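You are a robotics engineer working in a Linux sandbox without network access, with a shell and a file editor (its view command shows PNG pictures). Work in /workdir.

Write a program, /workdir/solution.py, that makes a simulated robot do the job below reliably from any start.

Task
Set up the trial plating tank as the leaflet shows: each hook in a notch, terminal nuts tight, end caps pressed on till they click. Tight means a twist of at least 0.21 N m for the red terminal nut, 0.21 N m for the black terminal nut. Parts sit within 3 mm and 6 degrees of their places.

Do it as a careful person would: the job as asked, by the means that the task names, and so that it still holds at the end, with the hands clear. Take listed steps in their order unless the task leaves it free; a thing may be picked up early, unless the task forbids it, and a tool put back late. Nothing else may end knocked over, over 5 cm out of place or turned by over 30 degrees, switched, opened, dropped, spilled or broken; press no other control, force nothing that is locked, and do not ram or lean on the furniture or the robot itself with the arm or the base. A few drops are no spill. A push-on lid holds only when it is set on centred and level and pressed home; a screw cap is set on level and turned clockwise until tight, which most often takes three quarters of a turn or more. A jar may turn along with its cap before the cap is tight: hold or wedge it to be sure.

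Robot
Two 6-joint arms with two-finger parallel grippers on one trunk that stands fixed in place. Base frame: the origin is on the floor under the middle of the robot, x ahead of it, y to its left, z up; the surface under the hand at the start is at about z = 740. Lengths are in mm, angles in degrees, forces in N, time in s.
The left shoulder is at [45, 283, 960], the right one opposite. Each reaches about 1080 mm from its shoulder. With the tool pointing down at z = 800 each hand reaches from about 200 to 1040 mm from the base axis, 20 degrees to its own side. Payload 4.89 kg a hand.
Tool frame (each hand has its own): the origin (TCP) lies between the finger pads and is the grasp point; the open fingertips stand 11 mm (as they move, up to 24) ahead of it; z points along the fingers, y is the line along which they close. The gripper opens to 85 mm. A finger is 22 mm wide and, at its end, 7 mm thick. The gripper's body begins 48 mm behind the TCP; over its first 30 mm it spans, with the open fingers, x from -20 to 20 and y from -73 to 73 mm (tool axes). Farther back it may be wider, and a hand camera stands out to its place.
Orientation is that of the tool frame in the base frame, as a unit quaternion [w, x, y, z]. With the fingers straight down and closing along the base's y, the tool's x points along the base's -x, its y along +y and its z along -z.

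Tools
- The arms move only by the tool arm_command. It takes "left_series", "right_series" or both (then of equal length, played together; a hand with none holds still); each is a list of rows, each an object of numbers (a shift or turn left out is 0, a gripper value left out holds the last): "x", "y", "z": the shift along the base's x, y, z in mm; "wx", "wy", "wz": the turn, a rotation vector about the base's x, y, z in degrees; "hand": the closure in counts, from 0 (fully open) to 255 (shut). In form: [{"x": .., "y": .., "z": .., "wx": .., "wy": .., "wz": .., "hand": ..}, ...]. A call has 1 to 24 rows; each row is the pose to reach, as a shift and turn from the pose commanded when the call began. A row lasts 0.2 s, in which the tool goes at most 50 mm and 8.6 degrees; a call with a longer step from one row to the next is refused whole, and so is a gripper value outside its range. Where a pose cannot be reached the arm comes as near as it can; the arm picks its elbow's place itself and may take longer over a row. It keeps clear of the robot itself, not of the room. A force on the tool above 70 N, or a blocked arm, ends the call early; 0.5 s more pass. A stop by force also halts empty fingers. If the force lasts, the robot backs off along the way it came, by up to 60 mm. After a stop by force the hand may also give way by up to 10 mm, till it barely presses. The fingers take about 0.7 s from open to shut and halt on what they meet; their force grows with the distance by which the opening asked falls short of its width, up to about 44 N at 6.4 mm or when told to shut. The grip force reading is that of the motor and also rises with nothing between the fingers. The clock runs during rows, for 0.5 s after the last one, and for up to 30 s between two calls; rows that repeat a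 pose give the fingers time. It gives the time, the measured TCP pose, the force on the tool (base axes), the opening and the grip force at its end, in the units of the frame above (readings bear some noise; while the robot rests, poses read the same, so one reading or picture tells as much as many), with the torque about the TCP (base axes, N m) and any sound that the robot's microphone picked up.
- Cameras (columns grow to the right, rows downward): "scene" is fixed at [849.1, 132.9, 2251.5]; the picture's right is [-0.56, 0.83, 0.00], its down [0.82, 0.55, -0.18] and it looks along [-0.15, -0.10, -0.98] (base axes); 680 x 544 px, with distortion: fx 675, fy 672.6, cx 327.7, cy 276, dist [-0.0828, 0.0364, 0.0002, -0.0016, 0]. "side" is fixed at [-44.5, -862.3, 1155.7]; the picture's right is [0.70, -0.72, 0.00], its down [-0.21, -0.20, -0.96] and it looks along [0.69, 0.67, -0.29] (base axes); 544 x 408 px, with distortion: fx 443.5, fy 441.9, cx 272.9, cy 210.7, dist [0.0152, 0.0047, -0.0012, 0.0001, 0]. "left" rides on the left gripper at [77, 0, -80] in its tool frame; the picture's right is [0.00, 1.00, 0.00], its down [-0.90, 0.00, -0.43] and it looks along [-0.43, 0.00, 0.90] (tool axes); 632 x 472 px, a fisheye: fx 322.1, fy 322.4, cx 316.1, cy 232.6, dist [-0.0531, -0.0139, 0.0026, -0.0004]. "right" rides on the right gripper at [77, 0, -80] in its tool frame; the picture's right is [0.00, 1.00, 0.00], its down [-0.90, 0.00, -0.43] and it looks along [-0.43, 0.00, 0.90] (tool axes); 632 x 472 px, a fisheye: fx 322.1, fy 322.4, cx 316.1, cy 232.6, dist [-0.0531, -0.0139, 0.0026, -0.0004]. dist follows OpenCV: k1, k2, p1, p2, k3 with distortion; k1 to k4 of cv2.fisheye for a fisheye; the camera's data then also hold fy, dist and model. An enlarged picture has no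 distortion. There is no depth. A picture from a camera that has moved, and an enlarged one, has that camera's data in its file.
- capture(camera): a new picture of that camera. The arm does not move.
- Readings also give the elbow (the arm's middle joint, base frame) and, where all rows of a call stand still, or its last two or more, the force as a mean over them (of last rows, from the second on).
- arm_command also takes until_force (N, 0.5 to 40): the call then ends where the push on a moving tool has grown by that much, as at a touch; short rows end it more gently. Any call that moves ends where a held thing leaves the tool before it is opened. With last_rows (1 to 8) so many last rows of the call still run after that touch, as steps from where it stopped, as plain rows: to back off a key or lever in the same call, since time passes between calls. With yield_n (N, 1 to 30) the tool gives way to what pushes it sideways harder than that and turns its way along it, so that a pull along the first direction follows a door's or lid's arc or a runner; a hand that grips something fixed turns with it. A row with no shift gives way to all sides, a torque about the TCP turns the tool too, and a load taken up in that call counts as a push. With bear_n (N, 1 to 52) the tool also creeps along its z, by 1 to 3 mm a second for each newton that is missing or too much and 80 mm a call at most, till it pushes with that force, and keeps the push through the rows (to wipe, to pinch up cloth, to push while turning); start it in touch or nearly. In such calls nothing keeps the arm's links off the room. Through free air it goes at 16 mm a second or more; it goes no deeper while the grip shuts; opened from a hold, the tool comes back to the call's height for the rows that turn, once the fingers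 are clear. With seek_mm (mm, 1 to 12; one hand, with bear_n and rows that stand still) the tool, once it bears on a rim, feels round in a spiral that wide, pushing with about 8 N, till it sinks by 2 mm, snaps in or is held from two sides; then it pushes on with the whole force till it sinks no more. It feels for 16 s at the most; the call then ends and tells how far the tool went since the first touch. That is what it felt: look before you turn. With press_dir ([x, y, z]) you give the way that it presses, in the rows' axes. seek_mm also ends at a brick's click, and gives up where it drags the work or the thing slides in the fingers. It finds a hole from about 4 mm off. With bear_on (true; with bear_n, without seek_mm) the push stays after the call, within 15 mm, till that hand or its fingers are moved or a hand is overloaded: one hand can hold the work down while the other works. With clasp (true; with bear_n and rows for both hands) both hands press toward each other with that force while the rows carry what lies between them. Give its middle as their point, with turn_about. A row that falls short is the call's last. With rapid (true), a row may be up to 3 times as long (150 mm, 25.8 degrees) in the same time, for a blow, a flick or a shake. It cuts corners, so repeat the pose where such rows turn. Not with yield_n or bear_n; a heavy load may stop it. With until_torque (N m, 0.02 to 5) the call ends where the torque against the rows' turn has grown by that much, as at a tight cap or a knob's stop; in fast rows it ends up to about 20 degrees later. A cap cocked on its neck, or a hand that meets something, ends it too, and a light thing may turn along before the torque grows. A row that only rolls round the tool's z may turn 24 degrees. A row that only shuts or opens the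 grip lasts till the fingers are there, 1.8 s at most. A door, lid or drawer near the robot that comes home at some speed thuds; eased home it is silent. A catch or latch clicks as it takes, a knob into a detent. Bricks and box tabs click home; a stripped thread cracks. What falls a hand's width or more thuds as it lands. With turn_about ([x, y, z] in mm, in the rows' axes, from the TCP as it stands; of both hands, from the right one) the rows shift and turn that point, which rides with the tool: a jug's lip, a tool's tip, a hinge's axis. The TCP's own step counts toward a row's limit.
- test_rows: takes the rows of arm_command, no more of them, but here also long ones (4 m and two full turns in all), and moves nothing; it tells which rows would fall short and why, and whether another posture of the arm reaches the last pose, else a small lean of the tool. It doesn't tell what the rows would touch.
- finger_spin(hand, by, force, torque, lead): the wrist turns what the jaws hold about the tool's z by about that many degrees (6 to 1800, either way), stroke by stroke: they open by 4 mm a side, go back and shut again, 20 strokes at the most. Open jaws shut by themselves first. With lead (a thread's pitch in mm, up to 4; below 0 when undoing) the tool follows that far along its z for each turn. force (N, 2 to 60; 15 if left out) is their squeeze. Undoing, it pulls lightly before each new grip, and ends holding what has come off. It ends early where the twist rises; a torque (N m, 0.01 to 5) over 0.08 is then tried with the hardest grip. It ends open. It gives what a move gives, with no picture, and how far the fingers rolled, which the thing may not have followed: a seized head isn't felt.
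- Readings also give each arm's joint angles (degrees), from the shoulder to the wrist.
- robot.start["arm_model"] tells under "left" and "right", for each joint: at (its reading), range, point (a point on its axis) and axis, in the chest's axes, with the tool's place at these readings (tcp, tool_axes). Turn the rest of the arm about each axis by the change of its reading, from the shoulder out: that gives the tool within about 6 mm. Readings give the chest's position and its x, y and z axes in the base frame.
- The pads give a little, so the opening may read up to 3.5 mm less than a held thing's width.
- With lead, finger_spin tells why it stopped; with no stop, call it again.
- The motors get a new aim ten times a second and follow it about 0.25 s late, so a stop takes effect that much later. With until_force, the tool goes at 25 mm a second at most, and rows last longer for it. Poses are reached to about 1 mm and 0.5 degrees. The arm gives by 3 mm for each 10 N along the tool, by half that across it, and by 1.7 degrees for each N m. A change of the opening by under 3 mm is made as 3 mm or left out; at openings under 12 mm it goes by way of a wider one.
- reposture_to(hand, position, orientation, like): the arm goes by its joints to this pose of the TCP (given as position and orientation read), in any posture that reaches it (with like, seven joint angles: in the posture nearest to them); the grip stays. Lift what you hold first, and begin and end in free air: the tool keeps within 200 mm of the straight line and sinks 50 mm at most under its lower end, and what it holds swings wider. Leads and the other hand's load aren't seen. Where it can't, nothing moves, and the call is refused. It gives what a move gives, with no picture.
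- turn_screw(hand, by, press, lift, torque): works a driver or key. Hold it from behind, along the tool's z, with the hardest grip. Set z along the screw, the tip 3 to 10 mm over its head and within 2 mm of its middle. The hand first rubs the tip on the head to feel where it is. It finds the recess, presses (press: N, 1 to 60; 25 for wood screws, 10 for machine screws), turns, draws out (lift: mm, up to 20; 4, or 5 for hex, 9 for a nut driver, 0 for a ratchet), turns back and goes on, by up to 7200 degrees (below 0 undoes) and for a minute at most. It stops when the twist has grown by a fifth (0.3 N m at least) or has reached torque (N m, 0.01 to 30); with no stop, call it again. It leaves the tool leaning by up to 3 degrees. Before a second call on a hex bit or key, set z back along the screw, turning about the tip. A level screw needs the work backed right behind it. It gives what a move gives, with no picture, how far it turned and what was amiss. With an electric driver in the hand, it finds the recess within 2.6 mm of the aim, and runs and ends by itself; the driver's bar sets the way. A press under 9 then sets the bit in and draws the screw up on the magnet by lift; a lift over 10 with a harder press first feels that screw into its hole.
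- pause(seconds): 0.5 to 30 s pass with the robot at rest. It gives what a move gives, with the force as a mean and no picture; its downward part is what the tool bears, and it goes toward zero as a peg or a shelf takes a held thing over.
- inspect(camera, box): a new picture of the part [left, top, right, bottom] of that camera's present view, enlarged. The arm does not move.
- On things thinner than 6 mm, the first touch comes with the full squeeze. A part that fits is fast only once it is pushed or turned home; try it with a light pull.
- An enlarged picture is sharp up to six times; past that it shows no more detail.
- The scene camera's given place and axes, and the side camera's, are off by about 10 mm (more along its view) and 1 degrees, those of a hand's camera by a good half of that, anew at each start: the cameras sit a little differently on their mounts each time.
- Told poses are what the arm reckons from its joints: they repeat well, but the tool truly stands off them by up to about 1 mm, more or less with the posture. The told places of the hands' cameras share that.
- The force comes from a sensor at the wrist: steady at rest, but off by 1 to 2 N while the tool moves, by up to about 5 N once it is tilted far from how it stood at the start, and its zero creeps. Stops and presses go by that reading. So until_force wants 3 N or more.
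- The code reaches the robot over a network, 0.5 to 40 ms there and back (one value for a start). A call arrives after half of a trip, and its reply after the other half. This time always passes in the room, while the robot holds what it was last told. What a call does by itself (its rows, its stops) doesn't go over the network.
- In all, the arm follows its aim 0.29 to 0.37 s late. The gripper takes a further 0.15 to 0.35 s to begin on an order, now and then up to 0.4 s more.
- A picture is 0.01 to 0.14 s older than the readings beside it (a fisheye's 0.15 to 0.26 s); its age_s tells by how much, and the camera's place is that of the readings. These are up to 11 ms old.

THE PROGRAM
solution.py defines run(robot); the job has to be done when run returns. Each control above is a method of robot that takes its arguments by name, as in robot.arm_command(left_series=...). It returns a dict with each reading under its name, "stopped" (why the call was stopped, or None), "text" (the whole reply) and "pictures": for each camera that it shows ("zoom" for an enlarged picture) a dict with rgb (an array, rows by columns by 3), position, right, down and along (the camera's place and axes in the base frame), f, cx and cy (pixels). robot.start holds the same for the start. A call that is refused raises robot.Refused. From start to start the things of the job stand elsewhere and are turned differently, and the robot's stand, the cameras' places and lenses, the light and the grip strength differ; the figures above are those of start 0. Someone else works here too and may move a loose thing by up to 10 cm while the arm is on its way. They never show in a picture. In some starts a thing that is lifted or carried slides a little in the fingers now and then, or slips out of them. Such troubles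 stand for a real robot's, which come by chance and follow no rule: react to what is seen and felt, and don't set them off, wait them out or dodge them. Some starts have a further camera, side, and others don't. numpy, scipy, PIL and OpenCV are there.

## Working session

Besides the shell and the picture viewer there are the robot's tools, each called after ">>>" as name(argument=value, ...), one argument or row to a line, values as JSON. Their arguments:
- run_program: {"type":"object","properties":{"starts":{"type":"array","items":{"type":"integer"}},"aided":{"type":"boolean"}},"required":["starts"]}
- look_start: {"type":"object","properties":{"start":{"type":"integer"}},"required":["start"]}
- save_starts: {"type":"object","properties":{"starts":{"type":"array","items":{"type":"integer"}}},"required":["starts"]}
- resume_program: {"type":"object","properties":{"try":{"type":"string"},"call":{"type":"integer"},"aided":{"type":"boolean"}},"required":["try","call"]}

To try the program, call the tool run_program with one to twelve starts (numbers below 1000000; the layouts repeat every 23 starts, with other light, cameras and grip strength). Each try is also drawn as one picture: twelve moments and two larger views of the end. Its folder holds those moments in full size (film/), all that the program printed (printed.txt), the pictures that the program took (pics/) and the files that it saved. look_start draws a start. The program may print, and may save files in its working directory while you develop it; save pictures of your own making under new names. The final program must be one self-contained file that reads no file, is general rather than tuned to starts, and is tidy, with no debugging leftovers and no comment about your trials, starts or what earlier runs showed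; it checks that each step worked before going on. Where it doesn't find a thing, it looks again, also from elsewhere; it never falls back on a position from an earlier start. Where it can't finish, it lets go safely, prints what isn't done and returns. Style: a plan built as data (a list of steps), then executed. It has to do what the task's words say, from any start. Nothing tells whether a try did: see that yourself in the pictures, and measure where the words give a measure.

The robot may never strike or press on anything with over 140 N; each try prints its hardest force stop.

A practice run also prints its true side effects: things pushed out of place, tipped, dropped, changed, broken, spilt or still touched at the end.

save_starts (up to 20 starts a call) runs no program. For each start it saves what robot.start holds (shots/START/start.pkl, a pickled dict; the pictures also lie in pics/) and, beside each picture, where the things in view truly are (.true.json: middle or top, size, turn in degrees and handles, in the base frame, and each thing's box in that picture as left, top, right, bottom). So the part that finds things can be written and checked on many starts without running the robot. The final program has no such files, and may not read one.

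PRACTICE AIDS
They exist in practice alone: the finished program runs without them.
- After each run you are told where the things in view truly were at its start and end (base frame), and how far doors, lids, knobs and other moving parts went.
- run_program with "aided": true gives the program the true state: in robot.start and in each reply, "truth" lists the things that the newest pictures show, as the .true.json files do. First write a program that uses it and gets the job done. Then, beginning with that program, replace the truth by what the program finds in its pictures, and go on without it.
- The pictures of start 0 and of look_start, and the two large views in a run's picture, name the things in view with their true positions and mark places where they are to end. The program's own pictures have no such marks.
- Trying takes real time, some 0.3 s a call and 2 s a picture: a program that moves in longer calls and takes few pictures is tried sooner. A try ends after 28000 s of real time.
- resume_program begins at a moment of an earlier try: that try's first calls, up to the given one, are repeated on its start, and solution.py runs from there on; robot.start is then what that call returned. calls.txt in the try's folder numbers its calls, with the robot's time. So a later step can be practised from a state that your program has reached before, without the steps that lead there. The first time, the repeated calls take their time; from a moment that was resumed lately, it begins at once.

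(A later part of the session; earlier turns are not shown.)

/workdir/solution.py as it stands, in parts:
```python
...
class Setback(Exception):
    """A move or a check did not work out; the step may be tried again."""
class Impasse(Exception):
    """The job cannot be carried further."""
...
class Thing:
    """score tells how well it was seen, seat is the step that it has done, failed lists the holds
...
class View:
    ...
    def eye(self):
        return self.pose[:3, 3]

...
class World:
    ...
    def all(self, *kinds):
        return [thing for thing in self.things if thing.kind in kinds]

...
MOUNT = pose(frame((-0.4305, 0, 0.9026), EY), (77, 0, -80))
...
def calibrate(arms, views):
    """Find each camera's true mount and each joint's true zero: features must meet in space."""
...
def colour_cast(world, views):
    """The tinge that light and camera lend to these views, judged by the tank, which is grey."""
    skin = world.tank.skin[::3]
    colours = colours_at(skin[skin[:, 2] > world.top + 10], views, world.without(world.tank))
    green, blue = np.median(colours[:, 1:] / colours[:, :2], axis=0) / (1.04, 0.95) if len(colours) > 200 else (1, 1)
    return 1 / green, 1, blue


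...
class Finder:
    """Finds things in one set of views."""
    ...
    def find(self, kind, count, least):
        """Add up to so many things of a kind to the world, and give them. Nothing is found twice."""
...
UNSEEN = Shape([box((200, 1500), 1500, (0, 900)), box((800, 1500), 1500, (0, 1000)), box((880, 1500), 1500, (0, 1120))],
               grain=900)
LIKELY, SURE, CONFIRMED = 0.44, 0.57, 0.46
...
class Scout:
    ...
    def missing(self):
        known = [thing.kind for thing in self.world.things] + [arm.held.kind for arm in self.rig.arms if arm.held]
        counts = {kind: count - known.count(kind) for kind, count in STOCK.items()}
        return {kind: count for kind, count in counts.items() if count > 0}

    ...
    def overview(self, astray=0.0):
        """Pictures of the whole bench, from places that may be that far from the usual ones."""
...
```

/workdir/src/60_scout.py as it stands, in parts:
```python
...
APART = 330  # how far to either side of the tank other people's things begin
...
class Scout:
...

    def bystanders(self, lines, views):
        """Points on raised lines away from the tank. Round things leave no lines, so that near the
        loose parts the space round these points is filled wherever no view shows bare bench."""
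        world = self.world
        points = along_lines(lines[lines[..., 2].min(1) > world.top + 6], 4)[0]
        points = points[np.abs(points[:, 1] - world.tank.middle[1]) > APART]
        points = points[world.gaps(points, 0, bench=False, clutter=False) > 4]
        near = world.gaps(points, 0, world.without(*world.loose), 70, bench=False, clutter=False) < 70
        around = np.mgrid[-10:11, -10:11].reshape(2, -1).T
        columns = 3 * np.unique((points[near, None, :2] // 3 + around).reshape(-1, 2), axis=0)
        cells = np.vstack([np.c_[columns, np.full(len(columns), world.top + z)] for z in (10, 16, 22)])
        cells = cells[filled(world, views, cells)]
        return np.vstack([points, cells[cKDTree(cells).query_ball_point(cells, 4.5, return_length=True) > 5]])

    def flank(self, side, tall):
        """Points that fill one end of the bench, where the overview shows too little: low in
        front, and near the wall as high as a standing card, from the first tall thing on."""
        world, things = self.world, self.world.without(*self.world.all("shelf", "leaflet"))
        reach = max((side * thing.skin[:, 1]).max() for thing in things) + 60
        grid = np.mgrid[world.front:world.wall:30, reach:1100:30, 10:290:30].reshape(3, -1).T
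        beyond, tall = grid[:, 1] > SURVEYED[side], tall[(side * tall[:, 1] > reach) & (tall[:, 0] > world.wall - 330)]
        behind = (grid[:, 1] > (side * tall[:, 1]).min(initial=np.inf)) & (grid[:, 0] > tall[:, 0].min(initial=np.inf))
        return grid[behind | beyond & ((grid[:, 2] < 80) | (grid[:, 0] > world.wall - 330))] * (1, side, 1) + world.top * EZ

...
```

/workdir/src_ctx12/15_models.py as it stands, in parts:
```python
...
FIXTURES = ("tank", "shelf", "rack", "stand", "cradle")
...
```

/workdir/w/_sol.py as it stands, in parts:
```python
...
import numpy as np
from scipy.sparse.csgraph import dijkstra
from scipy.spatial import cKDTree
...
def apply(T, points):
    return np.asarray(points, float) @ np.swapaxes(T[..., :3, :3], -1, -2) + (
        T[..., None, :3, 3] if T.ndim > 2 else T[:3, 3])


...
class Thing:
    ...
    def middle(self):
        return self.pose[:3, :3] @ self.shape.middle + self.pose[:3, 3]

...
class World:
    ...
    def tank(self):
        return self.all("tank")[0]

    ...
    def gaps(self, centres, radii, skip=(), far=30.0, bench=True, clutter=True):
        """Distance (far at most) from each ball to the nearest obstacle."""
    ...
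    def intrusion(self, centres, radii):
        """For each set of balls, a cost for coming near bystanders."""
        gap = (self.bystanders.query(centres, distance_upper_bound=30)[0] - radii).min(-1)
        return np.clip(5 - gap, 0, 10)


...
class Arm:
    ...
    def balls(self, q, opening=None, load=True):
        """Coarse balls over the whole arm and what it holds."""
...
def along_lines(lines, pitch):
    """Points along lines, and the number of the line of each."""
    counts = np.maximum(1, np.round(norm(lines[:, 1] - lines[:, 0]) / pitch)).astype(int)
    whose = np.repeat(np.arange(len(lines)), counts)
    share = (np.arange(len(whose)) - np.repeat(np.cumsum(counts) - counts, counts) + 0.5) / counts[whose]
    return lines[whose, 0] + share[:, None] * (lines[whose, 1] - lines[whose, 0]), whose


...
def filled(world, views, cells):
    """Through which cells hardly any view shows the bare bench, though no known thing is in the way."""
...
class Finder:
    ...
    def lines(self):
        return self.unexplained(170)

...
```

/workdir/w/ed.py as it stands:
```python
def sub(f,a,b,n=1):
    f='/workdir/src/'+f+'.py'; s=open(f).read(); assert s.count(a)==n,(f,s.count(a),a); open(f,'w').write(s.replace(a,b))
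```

View /workdir/w/a.png

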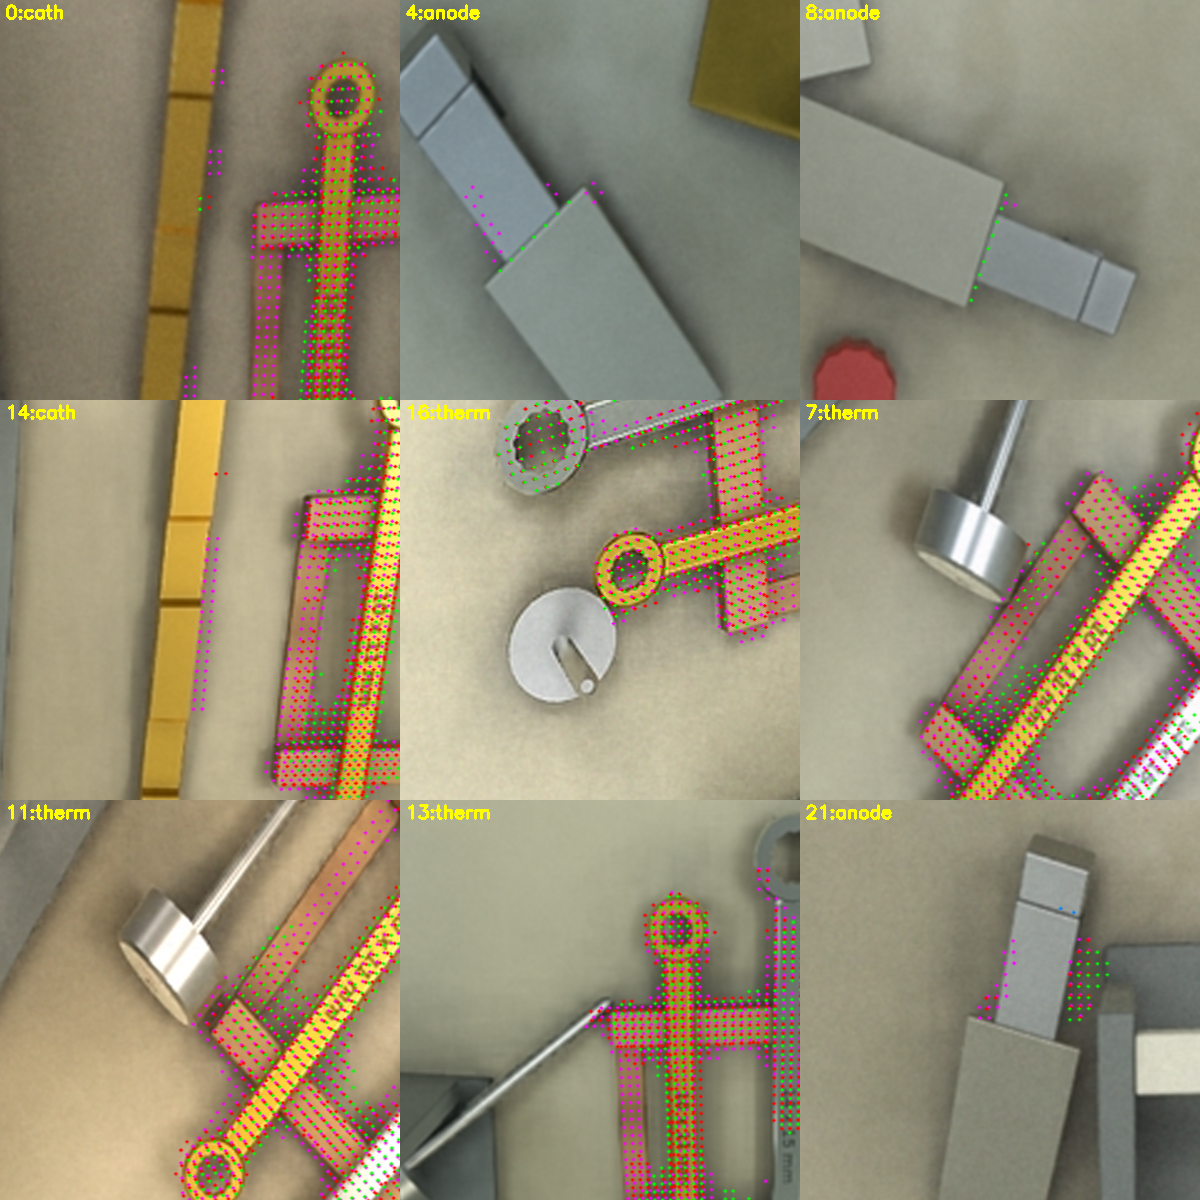

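```bash
cd /workdir/w; export OMP_NUM_THREADS=1 OPENBLAS_NUM_THREADS=1; cat > e1.py <<'E'
from ed import sub
s=open('../src/60_scout.py').read()
a=s.index('    def bystanders'); b=s.index('    def flank')
new='''    def bystanders(self, lines, views):
        """Points on raised lines away from the tank and, as round things leave no lines, round about
        them wherever no view shows the bare bench. Small lots of them are shadows or mistakes."""
        world = self.world
        points = along_lines(lines[lines[..., 2].min(1) > world.top + 6], 4)[0]
        points = points[np.abs(points[:, 1] - world.tank.middle[1]) > APART]
        points = points[world.gaps(points, 0, bench=False, clutter=False) > 4]
        around = np.mgrid[-11:12, -11:12].reshape(2, -1).T
        columns = 3 * np.unique((points[:, None, :2] // 3 + around).reshape(-1, 2), axis=0)
        cells = np.vstack([np.c_[columns, np.full(len(columns), world.top + z)] for z in (15, 19)])
        tree = cKDTree(np.vstack([points, cells[filled(world, views, cells)]]))
        lots = connected_components(tree.sparse_distance_matrix(tree, 4.5))[1]
        return tree.data[np.bincount(lots)[lots] > 150]

'''
open('../src/60_scout.py','w').write(s[:a]+new+s[b:])
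sub('00_head','import dijkstra','import connected_components, dijkstra')
E
python3 e1.py; python3 lib.py; (python3 q28.py 0 > o0.txt 2>&1 &  python3 q28.py 1 > o1.txt 2>&1; wait); cat o0.txt o1.txt | grep -v "same$"; python3 q23.py 024_start41 027_start64 029_start87 | sed 's/np.float64//g'; python3 -c "
from lib import *
print(cKDTree(np.zeros((0,3))).n)
t=cKDTree(np.zeros((0,3))); l=connected_components(t.sparse_distance_matrix(t,4.5))[1]; print(t.data[np.bincount(l)[l]>150].shape)"
```

```text
0 030_start92 8803 8805 6145
   cathode bar gap18 c1.5 w13 g14 tip[-12,0,1] tilt0 out[0,0,70] | c1.3 w13 g14 tip[-1,0,4] tilt15 out[0,0,70]
2 030_start94 8810 8810 7203
4 030_start96 8197 8214 8102
6 030_start98 9794 9794 13277
8 029_start77 8056 8056 4639
10 029_start79 7959 7944 8347
12 029_start81 8117 8117 8317
14 029_start83 8740 8646 8776
16 029_start85 9144 9144 8484
   thermometer gap0 c8.4 w6 g14 tip[-1,-2,-48] tilt15 out[-13,-31,131] | c5.4 w6 g14 tip[0,0,-48] tilt0 out[0,0,70]
18 030_start110 8348 8351 5795
   thermometer gap2 c8.0 w6 g14 tip[0,-4,-81] tilt8 out[12,0,74] | c4.8 w6 g14 tip[0,-7,-32] tilt8 out[0,0,70]
20 030_start89 9231 9233 7965
   thermometer gap1 c7.0 w32 g14 tip[0,-3,6] tilt46 out[0,0,140] | c3.9 w32 g14 tip[0,-3,6] tilt46 out[0,0,140]
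22 030_start91 9488 9490 6266
1 030_start93 12387 12387 7352
   thermometer gap2 c5.3 w32 g14 tip[0,-7,11] tilt8 out[0,0,70] | c4.9 w6 g14 tip[0,-7,-32] tilt22 out[0,0,70]
3 030_start95 9924 9912 9877
5 030_start97 8515 8494 4133
7 030_start99 8448 8447 6533
   thermometer gap2 c11.4 w6 g7 tip[-2,-3,-31] tilt30 out[12,-3,74] | c3.8 w32 g14 tip[0,-5,4] tilt37 out[0,0,70]
9 029_start78 8997 8989 6710
11 029_start80 9286 9288 7517
   thermometer gap1 c12.0 w6 g14 tip[0,-1,-80] tilt23 out[0,0,70] | c6.0 w6 g14 tip[0,-1,-80] tilt23 out[0,0,70]
13 029_start82 8962 8962 10228
   thermometer gap6 c8.1 w6 g14 tip[0,-7,-55] tilt12 out[3,40,162] | c5.7 w6 g14 tip[0,-7,-55] tilt12 out[3,40,144]
15 029_start84 10340 10340 11096
17 029_start86 10160 10160 9712
19 029_start88 7765 7766 5832
21 030_start90 9703 9703 9413
   thermometer gap1 c8.0 w6 g14 tip[-3,-2,-24] tilt30 out[16,-63,118] | c5.4 w6 g14 tip[-3,-2,-24] tilt30 out[0,0,70]
024_start41 8935 4107 pick l c8.7 w6 g14 tip[0, -1, -81] rel60 tilt22 out[[0, 0, 70]] [(8.7), (32.0), (12.8), (32.3)] 1.5
027_start64 8952 6064 pick l c9.6 w6 g7 tip[0, 1, -79] rel45 tilt37 out[[0, 0, 70]] [(4.9), (20.5), (7.2), (20.2)] 1.4
029_start87 8473 5670 pick l c8.5 w6 g14 tip[0, -4, -81] rel75 tilt7 out[[0, 0, 70]] [(10.2), (43.1), (16.1), (43.3)] 1.5
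0
(0, 3)
```

```bash
cd /workdir/w; export OMP_NUM_THREADS=1 OPENBLAS_NUM_THREADS=1; cat > e1.py <<'E'
from ed import sub
sub('70_grips','''                cost += self.world.intrusion(skin + shifts[:, None], -1).max()
''','')
sub('70_grips','''            cost += self.world.intrusion(apply(tools, balls[::3, :3]), balls[::3, 3] - 2).max()
''','''            cost += max(0, self.world.intrusion(outline + shifts[:, None], 0).max() - self.world.intrusion(outline, 0))
''')
sub('70_grips','''        skip = [self.part, *self.world.loose]
        turned_skin''','''        skip, outline = [self.part, *self.world.loose], np.vstack([self.part.skin, apply(tool, balls[:, :3])])
        turned_skin''')
E
python3 e1.py; python3 lib.py; (python3 q28.py 0 > o0.txt 2>&1 &  python3 q28.py 1 > o1.txt 2>&1; wait); cat o0.txt o1.txt | grep -v "same$" | grep -B1 gap; python3 q23.py 024_start41 027_start64 029_start87 | sed 's/np.float64//g'; cat x1.py; cat ../src/90_job.py
```

```text
0 030_start92 8803 8805 6145
   cathode bar gap18 c1.5 w13 g14 tip[-12,0,1] tilt0 out[0,0,70] | c1.3 w13 g14 tip[-1,0,4] tilt15 out[0,0,70]
--
16 029_start85 9144 9144 8484
   thermometer gap0 c5.4 w6 g14 tip[0,0,-48] tilt0 out[0,0,70] | c5.4 w6 g14 tip[0,0,-48] tilt0 out[0,0,70]
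18 030_start110 8348 8351 5795
   thermometer gap2 c5.7 w6 g14 tip[0,-4,-81] tilt8 out[0,0,70] | c4.8 w6 g14 tip[0,-7,-32] tilt8 out[0,0,70]
--
1 030_start93 12387 12387 7352
   thermometer gap2 c5.3 w32 g14 tip[0,-7,11] tilt8 out[0,0,70] | c4.9 w6 g14 tip[0,-7,-32] tilt22 out[0,0,70]
--
7 030_start99 8448 8447 6533
   thermometer gap2 c9.4 w6 g7 tip[-2,-3,-31] tilt30 out[1,65,117] | c3.8 w32 g14 tip[0,-5,4] tilt37 out[0,0,70]
--
11 029_start80 9286 9288 7517
   thermometer gap1 c9.9 w6 g14 tip[0,-1,-80] tilt23 out[0,0,70] | c6.0 w6 g14 tip[0,-1,-80] tilt23 out[0,0,70]
13 029_start82 8962 8962 10228
   thermometer gap6 c9.1 w6 g14 tip[0,-7,-55] tilt12 out[3,40,162] | c5.7 w6 g14 tip[0,-7,-55] tilt12 out[3,40,144]
024_start41 8935 4107 pick l c6.3 w6 g14 tip[0, -1, -81] rel60 tilt22 out[[0, 0, 70]] [(8.7), (32.0), (12.8), (32.3)] 1.1
027_start64 8952 6064 pick l c7.2 w6 g7 tip[0, 1, -79] rel45 tilt37 out[[0, 0, 70]] [(4.9), (20.5), (7.2), (20.2)] 0.7
029_start87 8473 5670 pick l c6.2 w6 g14 tip[0, -4, -81] rel75 tilt7 out[[0, 0, 70]] [(10.2), (43.1), (16.1), (43.3)] 0.8

_survey=Scout.survey
def _cached(self):
    import os
    rig=self.rig; f='/workdir/cache2/%s.pkl'%_key(rig.robot.start); _RIG[:]=[rig]
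    if os.path.exists(f):
        S=_pickle.load(open(f,'rb'))
        for a,c,k in zip(rig.arms,S['cal'],S['cast']): a.mount,a.zeros=c; a.cast[:]=k
        rig.world.things=[Thing(k,SHAPES[k],T,sc) for k,T,sc,_ in S['things']]; rig.world.top=S['top']; rig.world.clutter=cKDTree(S['clutter']); rig.world.bystanders=cKDTree(S['by'])
    else:
        _survey(self); dump(rig,f[:-4])
    dump(rig,'survey'); trace('missing',str(self.missing()),[a.cast for a in rig.arms])
Scout.survey=_cached
_run=run
def run(robot):
    try: _run(robot)
    except Exception: trace(_tb.format_exc()); print(_tb.format_exc()[-400:])
    dump(_RIG[0]); print(int(_time.time()-_T0),int(_time.process_time()),_CALLS[0],len(_LOG['views'])); trace('END')
# ---------------------------------------------------------------------------------------------
# The job, in the leaflet's order
# ---------------------------------------------------------------------------------------------

ON_BAR, IN_NOTCH = DECK + BAR_END, DECK + 10.7
CLEAR = Step("parts that lie too near the tank moved into the open while it is empty")
TIDY = Step("whatever was slid aside back in its place")
PLAN = [
    CLEAR,
    TIDY,
    Step("heater in its hole", "heater", (-70, HOLE_Y, DECK)),
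    Step("thermometer in its hole", "thermometer", (0, HOLE_Y, DECK)),
    Step("air pipe in its hole", "air pipe", (70, HOLE_Y, DECK)),
    Step("front anode bar", "anode bar", (0, FRONT_Y, DECK)),
    Step("cathode bar", "cathode bar", (0, MIDDLE_Y, DECK)),
    Step("back anode bar", "anode bar", (0, BACK_Y, DECK)),
    Step("front red nut", "red nut", (POST_X, FRONT_Y, ON_BAR)),
    Step("black nut", "black nut", (-POST_X, MIDDLE_Y, ON_BAR)),
    Step("back red nut", "red nut", (POST_X, BACK_Y, ON_BAR)),
    Step("front end cap", "cap", (-POST_X, FRONT_Y, ON_BAR)),
    Step("middle end cap", "cap", (POST_X, MIDDLE_Y, ON_BAR)),
    Step("back end cap", "cap", (-POST_X, BACK_Y, ON_BAR)),
    *(Step(f"panel at {x} mm", "panel", (x, MIDDLE_Y, IN_NOTCH)) for x in (-60, 0, 60)),
    *(Step(f"{name} anode at {x} mm", "anode", (x, y, IN_NOTCH))
      for name, y in (("front", FRONT_Y), ("back", BACK_Y)) for x in (-40, 40)),
    TIDY,
]


def run(robot):
    rig = Rig(robot)
    scout = Scout(rig)
    worker = Worker(rig, scout)
    try:
        scout.survey()
        for _ in range(3):
            for step in PLAN:
                worker.do(step)
            worker.inspector.review()
            scout.mind_rack()
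            if all(map(worker.done, PLAN)):
                break
    except (Setback, Impasse) as trouble:
        print(f"Stopped early: {trouble}.")
    worker.wind_up()
    left = [step.label for step in PLAN[2:] if not worker.done(step)]
    print(f"Not done: {', '.join(left)}." if left else "The tank is set up.")
```

```bash
cd /workdir/w; export OMP_NUM_THREADS=1 OPENBLAS_NUM_THREADS=1; sed -n 1,50p ../src/50_lines.py; grep -n "def park" -A22 ../src/40_arm.py; grep -n "world.tank\|world.wall\|world.front\|perilous" ../src/40_arm.py
```

```text
# ---------------------------------------------------------------------------------------------
# Calibrating the hand cameras, and raising edges to lines in space
# ---------------------------------------------------------------------------------------------

def landmarks(view):
    """Pixels and descriptors of features, taken from the picture as if seen from straight above."""
    ray = view.rays(view.size / 2)
    spot = view.eye + ray * (BENCH + 40 - view.eye[2]) / ray[2]
    pitch = 0.8 * norm(spot - view.eye) / view.f
    plane = np.array([[0, pitch, spot[0] - 450 * pitch], [pitch, 0, spot[1] - 450 * pitch], [0, 0, spot[2]]])
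    lens = np.array([[view.f, 0, view.centre[0]], [0, view.f, view.centre[1]], [0, 0, 1]])
    warp = lens @ view.pose[:3, :3].T @ (plane - np.outer(view.eye, EZ))
    grey = cv2.cvtColor(view.rgb, cv2.COLOR_RGB2GRAY)
    inside = np.zeros_like(grey)
    inside[6:-36, 6:-6] = 255
    flags = cv2.INTER_LINEAR | cv2.WARP_INVERSE_MAP
    flat = cv2.warpPerspective(grey, warp, (900, 900), flags=flags, borderMode=cv2.BORDER_REPLICATE)
    sift = cv2.SIFT_create(contrastThreshold=0.012, enable_precise_upscale=True)
    found = sift.detect(flat, cv2.warpPerspective(inside, warp, (900, 900), flags=flags))
    upright = {k.pt: cv2.KeyPoint(*k.pt, k.size, 0, k.response, k.octave) for k in found if k.size < 14}
    if len(upright) < 3:
        return np.zeros((0, 2)), np.zeros((0, 128))
    found, words = sift.compute(flat, list(upright.values()))
    pixels = cv2.perspectiveTransform(np.array([k.pt for k in found])[None], warp)[0]
    return pixels, np.sqrt(words / (words.sum(1, keepdims=True) + 1e-6))


def common_landmarks(views):
    """Pairs of view numbers, and the two sight lines (camera frames) of a feature that both show."""
    marks = [landmarks(view) for view in views]
    pairs, sights = [], []
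    for i, j in itertools.combinations([k for k in range(len(views)) if len(marks[k][0])], 2):
        a, b, base = views[i].rays(marks[i][0]), views[j].rays(marks[j][0]), views[j].eye - views[i].eye
        alike = marks[i][1] @ marks[j][1].T * (np.abs(unit(cross(a, base)) @ b.T) < 0.04)
        partner, (second, best) = alike.argmax(1), np.sort(alike, 1)[:, -2:].T
        for k in np.nonzero((alike.argmax(0)[partner] == np.arange(len(a))) & (best > 0.9)
                            & (1 - best < 0.55 * (1 - second)))[0]:
            u, v = a[k], b[partner[k]]
            ranges = np.linalg.lstsq(np.c_[u, -v], base, rcond=None)[0]
            if ranges.min() > 100 and -30 < views[i].eye[2] + ranges[0] * u[2] - BENCH < 500 and u @ v < 0.995:
                pairs.append((i, j))
                sights.append((u @ views[i].pose[:3, :3], v @ views[j].pose[:3, :3]))
    return np.array(pairs), np.array(sights)


def calibrate(arms, views):
    """Find each camera's true mount and each joint's true zero: features must meet in space."""
    pairs, sights = common_landmarks(views)
    if len(pairs) < 100:
        raise Setback("too few features to calibrate the cameras")
304:    def parked(self):
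305-        return max(self.miss(self.home)) < 10
306-
307:    def park(self):
308-        """Get out of the way, if there is a free way to do so."""
309-        if not self.parked:
310-            with suppress(Setback):
311-                self.go_by(self.route(self.home))
312-
313-    def spread(self, opening):
314-        self.command([{"hand": float(np.round(np.interp(opening, *COUNTS)))}])
315-
316-    def reopen(self, opening):
317-        """Bring the empty fingers to an opening, elsewhere if they might catch on anything here."""
318-        widths = np.linspace(self.opening, opening, 5)
319-        if np.ptp(widths) > 3 and min(self.clearance(self.angles[None], True, round(width))[0] for width in widths) < 5:
320-            self.park()
321-        self.spread(opening)
322-
323-    # --- pictures
324-
325-    def picture(self, points=None, margin=10.0, window=(150, 130, 482, 136)):
326-        """An enlarged picture round the points, or else of a wide window that leaves the fingers out."""
327-        if points is not None:
328-            p = apply(inverse(self.pose @ self.mount), points)
329-            off_axis = np.arctan2(norm(p[:, :2]), p[:, 2])[:, None]
231:        places = apply(world.tank.pose, [(x, y, 0) for x in (-190, 0, 190) for y in (-180, -20, 140) if x or y != -20])
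254:            cost *= 1 + (5 * self.rig.world.perilous(places) + (fall / 110) ** 2).mean(0)
```

```bash
cd /workdir/w; sed -n 50,73p ../src/50_lines.py; sed -n 312,345p ../src/55_detect.py; grep -n "def place" -B1 -A8 ../src/40_arm.py; grep -n "mount" ../src/40_arm.py; cat trace.py | head -60
```

```text
        raise Setback("too few features to calibrate the cameras")
    told, hands = np.array([view.told for view in views]), np.array([view.hand for view in views])
    spreads = np.array([6] * 3 + [0.015] * 3 + [0.07] * 6)

    def misses(x):
        cameras = np.empty_like(told)
        for arm, values in zip(arms, x.reshape(2, 12) * spreads):
            arm.mount, arm.zeros = nudged(MOUNT, values[:6], MOUNT[:3, 3]), values[6:]
            cameras[hands == arm.name] = arm.corrected(told[hands == arm.name]) @ arm.mount
        T = cameras[pairs]
        rays, base = (T[..., :3, :3] @ sights[..., None])[..., 0], T[:, 1, :3, 3] - T[:, 0, :3, 3]
        normals = cross(rays, base[:, None])
        return 520 * (normals[:, 0] * rays[:, 1]).sum(1) / norm(normals.reshape(-1, 6))

    x = np.zeros(24)
    for scale in (8, 4, 2, 1, 0.6, 0.4, 0.4, 0.4, 0.4):
        miss = misses(x)
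        J = np.stack([(misses(x + step * 1e-3) - miss) / 1e-3 for step in np.eye(24)], 1)
        weight = 1 / (1 + (miss / scale) ** 2) ** 2 / max(scale, 0.5) ** 2
        x -= np.linalg.solve(J.T @ (J * weight[:, None]) + np.eye(24), J.T @ (weight * miss) + x)
    if np.median(np.abs(misses(x))) > 1.5:
        raise Setback("the cameras' pictures do not agree")
    for view in views:
        arms[HANDS.index(view.hand)].place(view)
        if len(shape.boxes):
            shortest, count = (30, 10) if kind in FIXTURES else (8, 70 if kind in HANGERS else 25)
            yield corner_guesses(shape, *self.lines, shortest, lambda poses: self.possible(kind, poses), count)
        elif kind in INSTRUMENTS:
            yield [stand.pose @ shift(0, y, 110.2) @ turn(EZ, roll)
                   for stand in self.world.all("stand") for y in (-58, 0, 58) for roll in (0, 60, 120)]
            spotted = self.at_spots(kind, SPOTS[kind])
            yield self.plausible(kind, np.vstack([spotted[:12, 0], spotted[:, 1]]))
            yield rod_guesses(shape, *self.lines, self.views, lambda poses: self.possible(kind, poses, 6))
            yield self.plausible(kind, spotted[:4, 2:])
        else:
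            yield [bar.pose @ shift(side * POST_X, 0, BAR_END + height)
                   for bar in bars if bar.seat for side in SIDES for height in (2, 7)]
            spotted = self.at_spots(kind, SPOTS[kind])
            for batch in (spotted[:12, :2], spotted[12:, 0], spotted[:4, 2:], spotted[4:24, 2:]):
                yield self.plausible(kind, batch)
            if kind in NUTS:  # upside down, a nut shows a ring of its tint round the brass boss
                yield self.plausible(kind, self.at_spots(kind, f"broad and {SPOTS[kind]}")[:12, :2])

    def find(self, kind, count, least):
        """Add up to so many things of a kind to the world, and give them. Nothing is found twice."""
        found = []
        for batch in self.guesses(kind):
            for guess in sorted((self.tested(kind, T, True) for T in batch), key=lambda thing: -thing.score)[:count + 8]:
                known = [other.middle for other in self.world.things + self.finds if other.kind == kind]
                if (guess.score > least - 0.1 and self.possible(kind, guess.pose[None], 2.5)[0]
                        and all(norm(guess.middle - middle) > 9 for middle in known)):
                    thing = self.best_twin([kind], guess.pose)
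                    if thing.score > least:
                        self.add(thing)
                        found.append(thing)
                    if len(found) == count:
                        return found
        return found
343-
344:    def place(self, view):
345-        view.blinds[0].pose = self.corrected(view.told)
346-        view.pose = view.blinds[0].pose @ self.mount
347-
348-    def aimed(self, eyes, targets, headings, above=8.0):
349-        """Tool poses with the camera at the eyes and the targets that far above its axis; the
350-        tops of the pictures lie away from the headings."""
351-        down = bearing(headings) + 0.5 * EZ
352-        along = unit(targets - eyes)
48:        self.mount, self.zeros, self.cast = MOUNT, np.zeros(6), np.ones(3)
328:            p = apply(inverse(self.pose @ self.mount), points)
346:        view.pose = view.blinds[0].pose @ self.mount
354:        return camera @ inverse(self.mount)
# ---- dev tracing (never in the final program)
import json as _json, time as _time, pickle as _pickle, traceback as _tb
_LOG=dict(views=[]); _OUT=open('trace.txt','w'); _T0=_time.time(); _RIG=[]; _DEPTH=[0]; _TAG=['over']; _CALLS=[0]
def _fmt(v):
    if isinstance(v,Thing): return '<%s %s z%s s%.2f>'%(v.kind,np.round(v.middle).astype(int).tolist() if v.pose is not None else '',np.round(v.pose[:3,2],2).tolist(),v.score)
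    if isinstance(v,Move): return _desc(v)
    if isinstance(v,Arm): return v.name
    if isinstance(v,np.ndarray): return str(np.round(v[:3,3],1).tolist()) if v.shape==(4,4) else str(np.round(v,2).tolist()) if v.size<7 else 'arr'
    if isinstance(v,(list,tuple)): return '['+' '.join(map(_fmt,v))+']' if len(v)<8 and not any(isinstance(x,View) for x in v) else 'n%d'%len(v)
    if isinstance(v,(float,np.floating)): return '%.2f'%v
    if isinstance(v,(str,int,bool,np.bool_,type(None))): return str(v)
    return getattr(v,'label',type(v).__name__)
def trace(*a):
    _OUT.write('%4d c%d %s%s\n'%(_RIG[0].readings['time_s'] if _RIG else 0,_CALLS[0],' '*_DEPTH[0],' '.join(map(_fmt,a)))); _OUT.flush()
def _wrap(cls,name,before=True):
    f=getattr(cls,name)
    def g(self,*a,**k):
        if before: trace('>',name,*a)
        _DEPTH[0]+=1
        try: r=f(self,*a,**k)
        except Setback as e: _DEPTH[0]-=1; trace('!',name,str(e)); raise
        _DEPTH[0]-=1
        if r is not None and (before or len(r)): trace('=',name,r)
        return r
    setattr(cls,name,g)
_pic=Arm.picture
def _picture(self,*a,**k):
    v=_pic(self,*a,**k); _CALLS[0]+=1
    _LOG['views'].append(dict(hand=self.name,tag='over' if not a else 'close',pos=self.reading('position').tolist(),opening=self.opening,call=_CALLS[0])); return v
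Arm.picture=_picture
_call=Rig.call
def _rcall(self,name,**k):
    if not _RIG: _RIG.append(self)
    r=_call(self,name,**k); _CALLS[0]+=1
    if r['stopped'] and 'until_force' not in k: trace('STOPPED',name,str(r['stopped']))
    return r
Rig.call=_rcall
def dump(rig,name='state'):
    _json.dump(_LOG,open('log.json','w'))
    _pickle.dump(dict(things=[(t.kind,t.pose,t.score,getattr(t.seat,'label',None)) for t in rig.world.things],top=rig.world.top,cal=[(a.mount,a.zeros) for a in rig.arms],cast=[a.cast for a in rig.arms],by=rig.world.bystanders.data,clutter=None if rig.world.clutter is None else rig.world.clutter.data),open(name+'.pkl','wb'))
for _n in ('confirm','comb','search'): _wrap(Scout,_n)
_wrap(Finder,'find',False)

def _desc(m):
    if not m.action: return 'NONE'
    h=m.hold; tip=h[:3,3]+h[:3,2]*finger_reach(m.width)
    return f"{m.action} {m.part.kind} {m.arm.name[0]} c{m.cost:.1f} w{m.width:.0f} tip{tip.round().astype(int).tolist()} rel{tilt_of(h):.0f} tilt{tilt_of(m.pose@h):.0f} at{m.pose[:3,3].round().astype(int).tolist()}"+(f" drop{m.drop}" if m.drop else '')+(' narrow' if m.gape<GAPE else '')
_NOTES=[0]
def note(view,items):
    im=view.rgb[:,:,::-1].copy()
    for k,(shape,T) in enumerate(items):
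        p,_=visible_edges(shape,T,view)
        for q in view.project(apply(T,p))[0]: cv2.circle(im,tuple((q*16).astype(int)),14,[(255,0,255),(0,255,0)][k%2],-1,cv2.LINE_AA,4)
    _NOTES[0]+=1; cv2.imwrite('n%03d_c%d.jpg'%(_NOTES[0],_CALLS[0]),im); trace('note',_NOTES[0])
def _key(start): return '%d_%d_%d'%(start['left_position'][0]*10,start['right_position'][1]*10,start['pictures']['scene']['position'][0]*10)
def surveyed(robot):
    import os
    rig=Rig(robot); scout=Scout(rig); f='/workdir/cache/%s.pkl'%_key(robot.start); _RIG.append(rig)
    if os.path.exists(f):
        S=_pickle.load(open(f,'rb'))
```

```bash
cd /workdir/w; export OMP_NUM_THREADS=1 OPENBLAS_NUM_THREADS=1; cat > e1.py <<'E'
from ed import sub
sub('60_scout','''    def survey(self):
        """Calibrate the cameras and find everything."""
        self.world.things = [Thing("unseen", UNSEEN, np.eye(4))]
        views = self.overview()
        calibrate(self.rig.arms, views)
        self.world.things = []
        finder = Finder(self.world, views)
        for kind in FIXTURES[:-1]:
            finder.find(kind, 1, LIKELY)
        if not self.world.all("tank"):
            raise Setback("the tank was not found")
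        for arm in self.rig.arms:
            arm.cast[:] = colour_cast(self.world, [view for view in views if view.hand == arm.name])
''','''    def find_fixtures(self, astray):
        """Start afresh: calibrate the cameras on an overview, and find the large things in it."""
        self.world.things = [Thing("unseen", UNSEEN, np.eye(4))]
        for arm in self.rig.arms:
            arm.mount, arm.zeros = MOUNT, np.zeros(6)
        views = self.overview(astray)
        calibrate(self.rig.arms, views)
        self.world.things = []
        finder = Finder(self.world, views)
        for kind in FIXTURES[:-1]:
            finder.find(kind, 1, LIKELY)
        return finder

    def survey(self):
        """Find everything, looking again from elsewhere for what is not seen."""
        for astray in (0, 40, 60):
            with suppress(Setback):
                finder = self.find_fixtures(astray)
                if set(self.missing()).isdisjoint(FIXTURES[:-1]):
                    break
        if not self.world.all("tank"):
            raise Impasse("the tank was not found")
        for arm in self.rig.arms:
            arm.cast[:] = colour_cast(self.world, [view for view in finder.views if view.hand == arm.name])
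''')
E
python3 e1.py; python3 lib.py; cd ..; grep -n "FIXTURES =" src/*; grep -n "FIXTURES" src/15_models.py; python3 w/mk.py w/trace.py w/x1.py; python3 -c "import ast;ast.parse(open('solution.py').read())"; df -h /workdir | tail -1
```

```text
src/15_models.py:76:FIXTURES = ("tank", "shelf", "rack", "stand", "cradle")
76:FIXTURES = ("tank", "shelf", "rack", "stand", "cradle")
80:STOCK = {**dict.fromkeys(FIXTURES, 1), "heater": 1, "air pipe": 1, "anode bar": 2, "cathode bar": 1,
3211 lines
/dev/vda        252G   19G   63G  23% /
```

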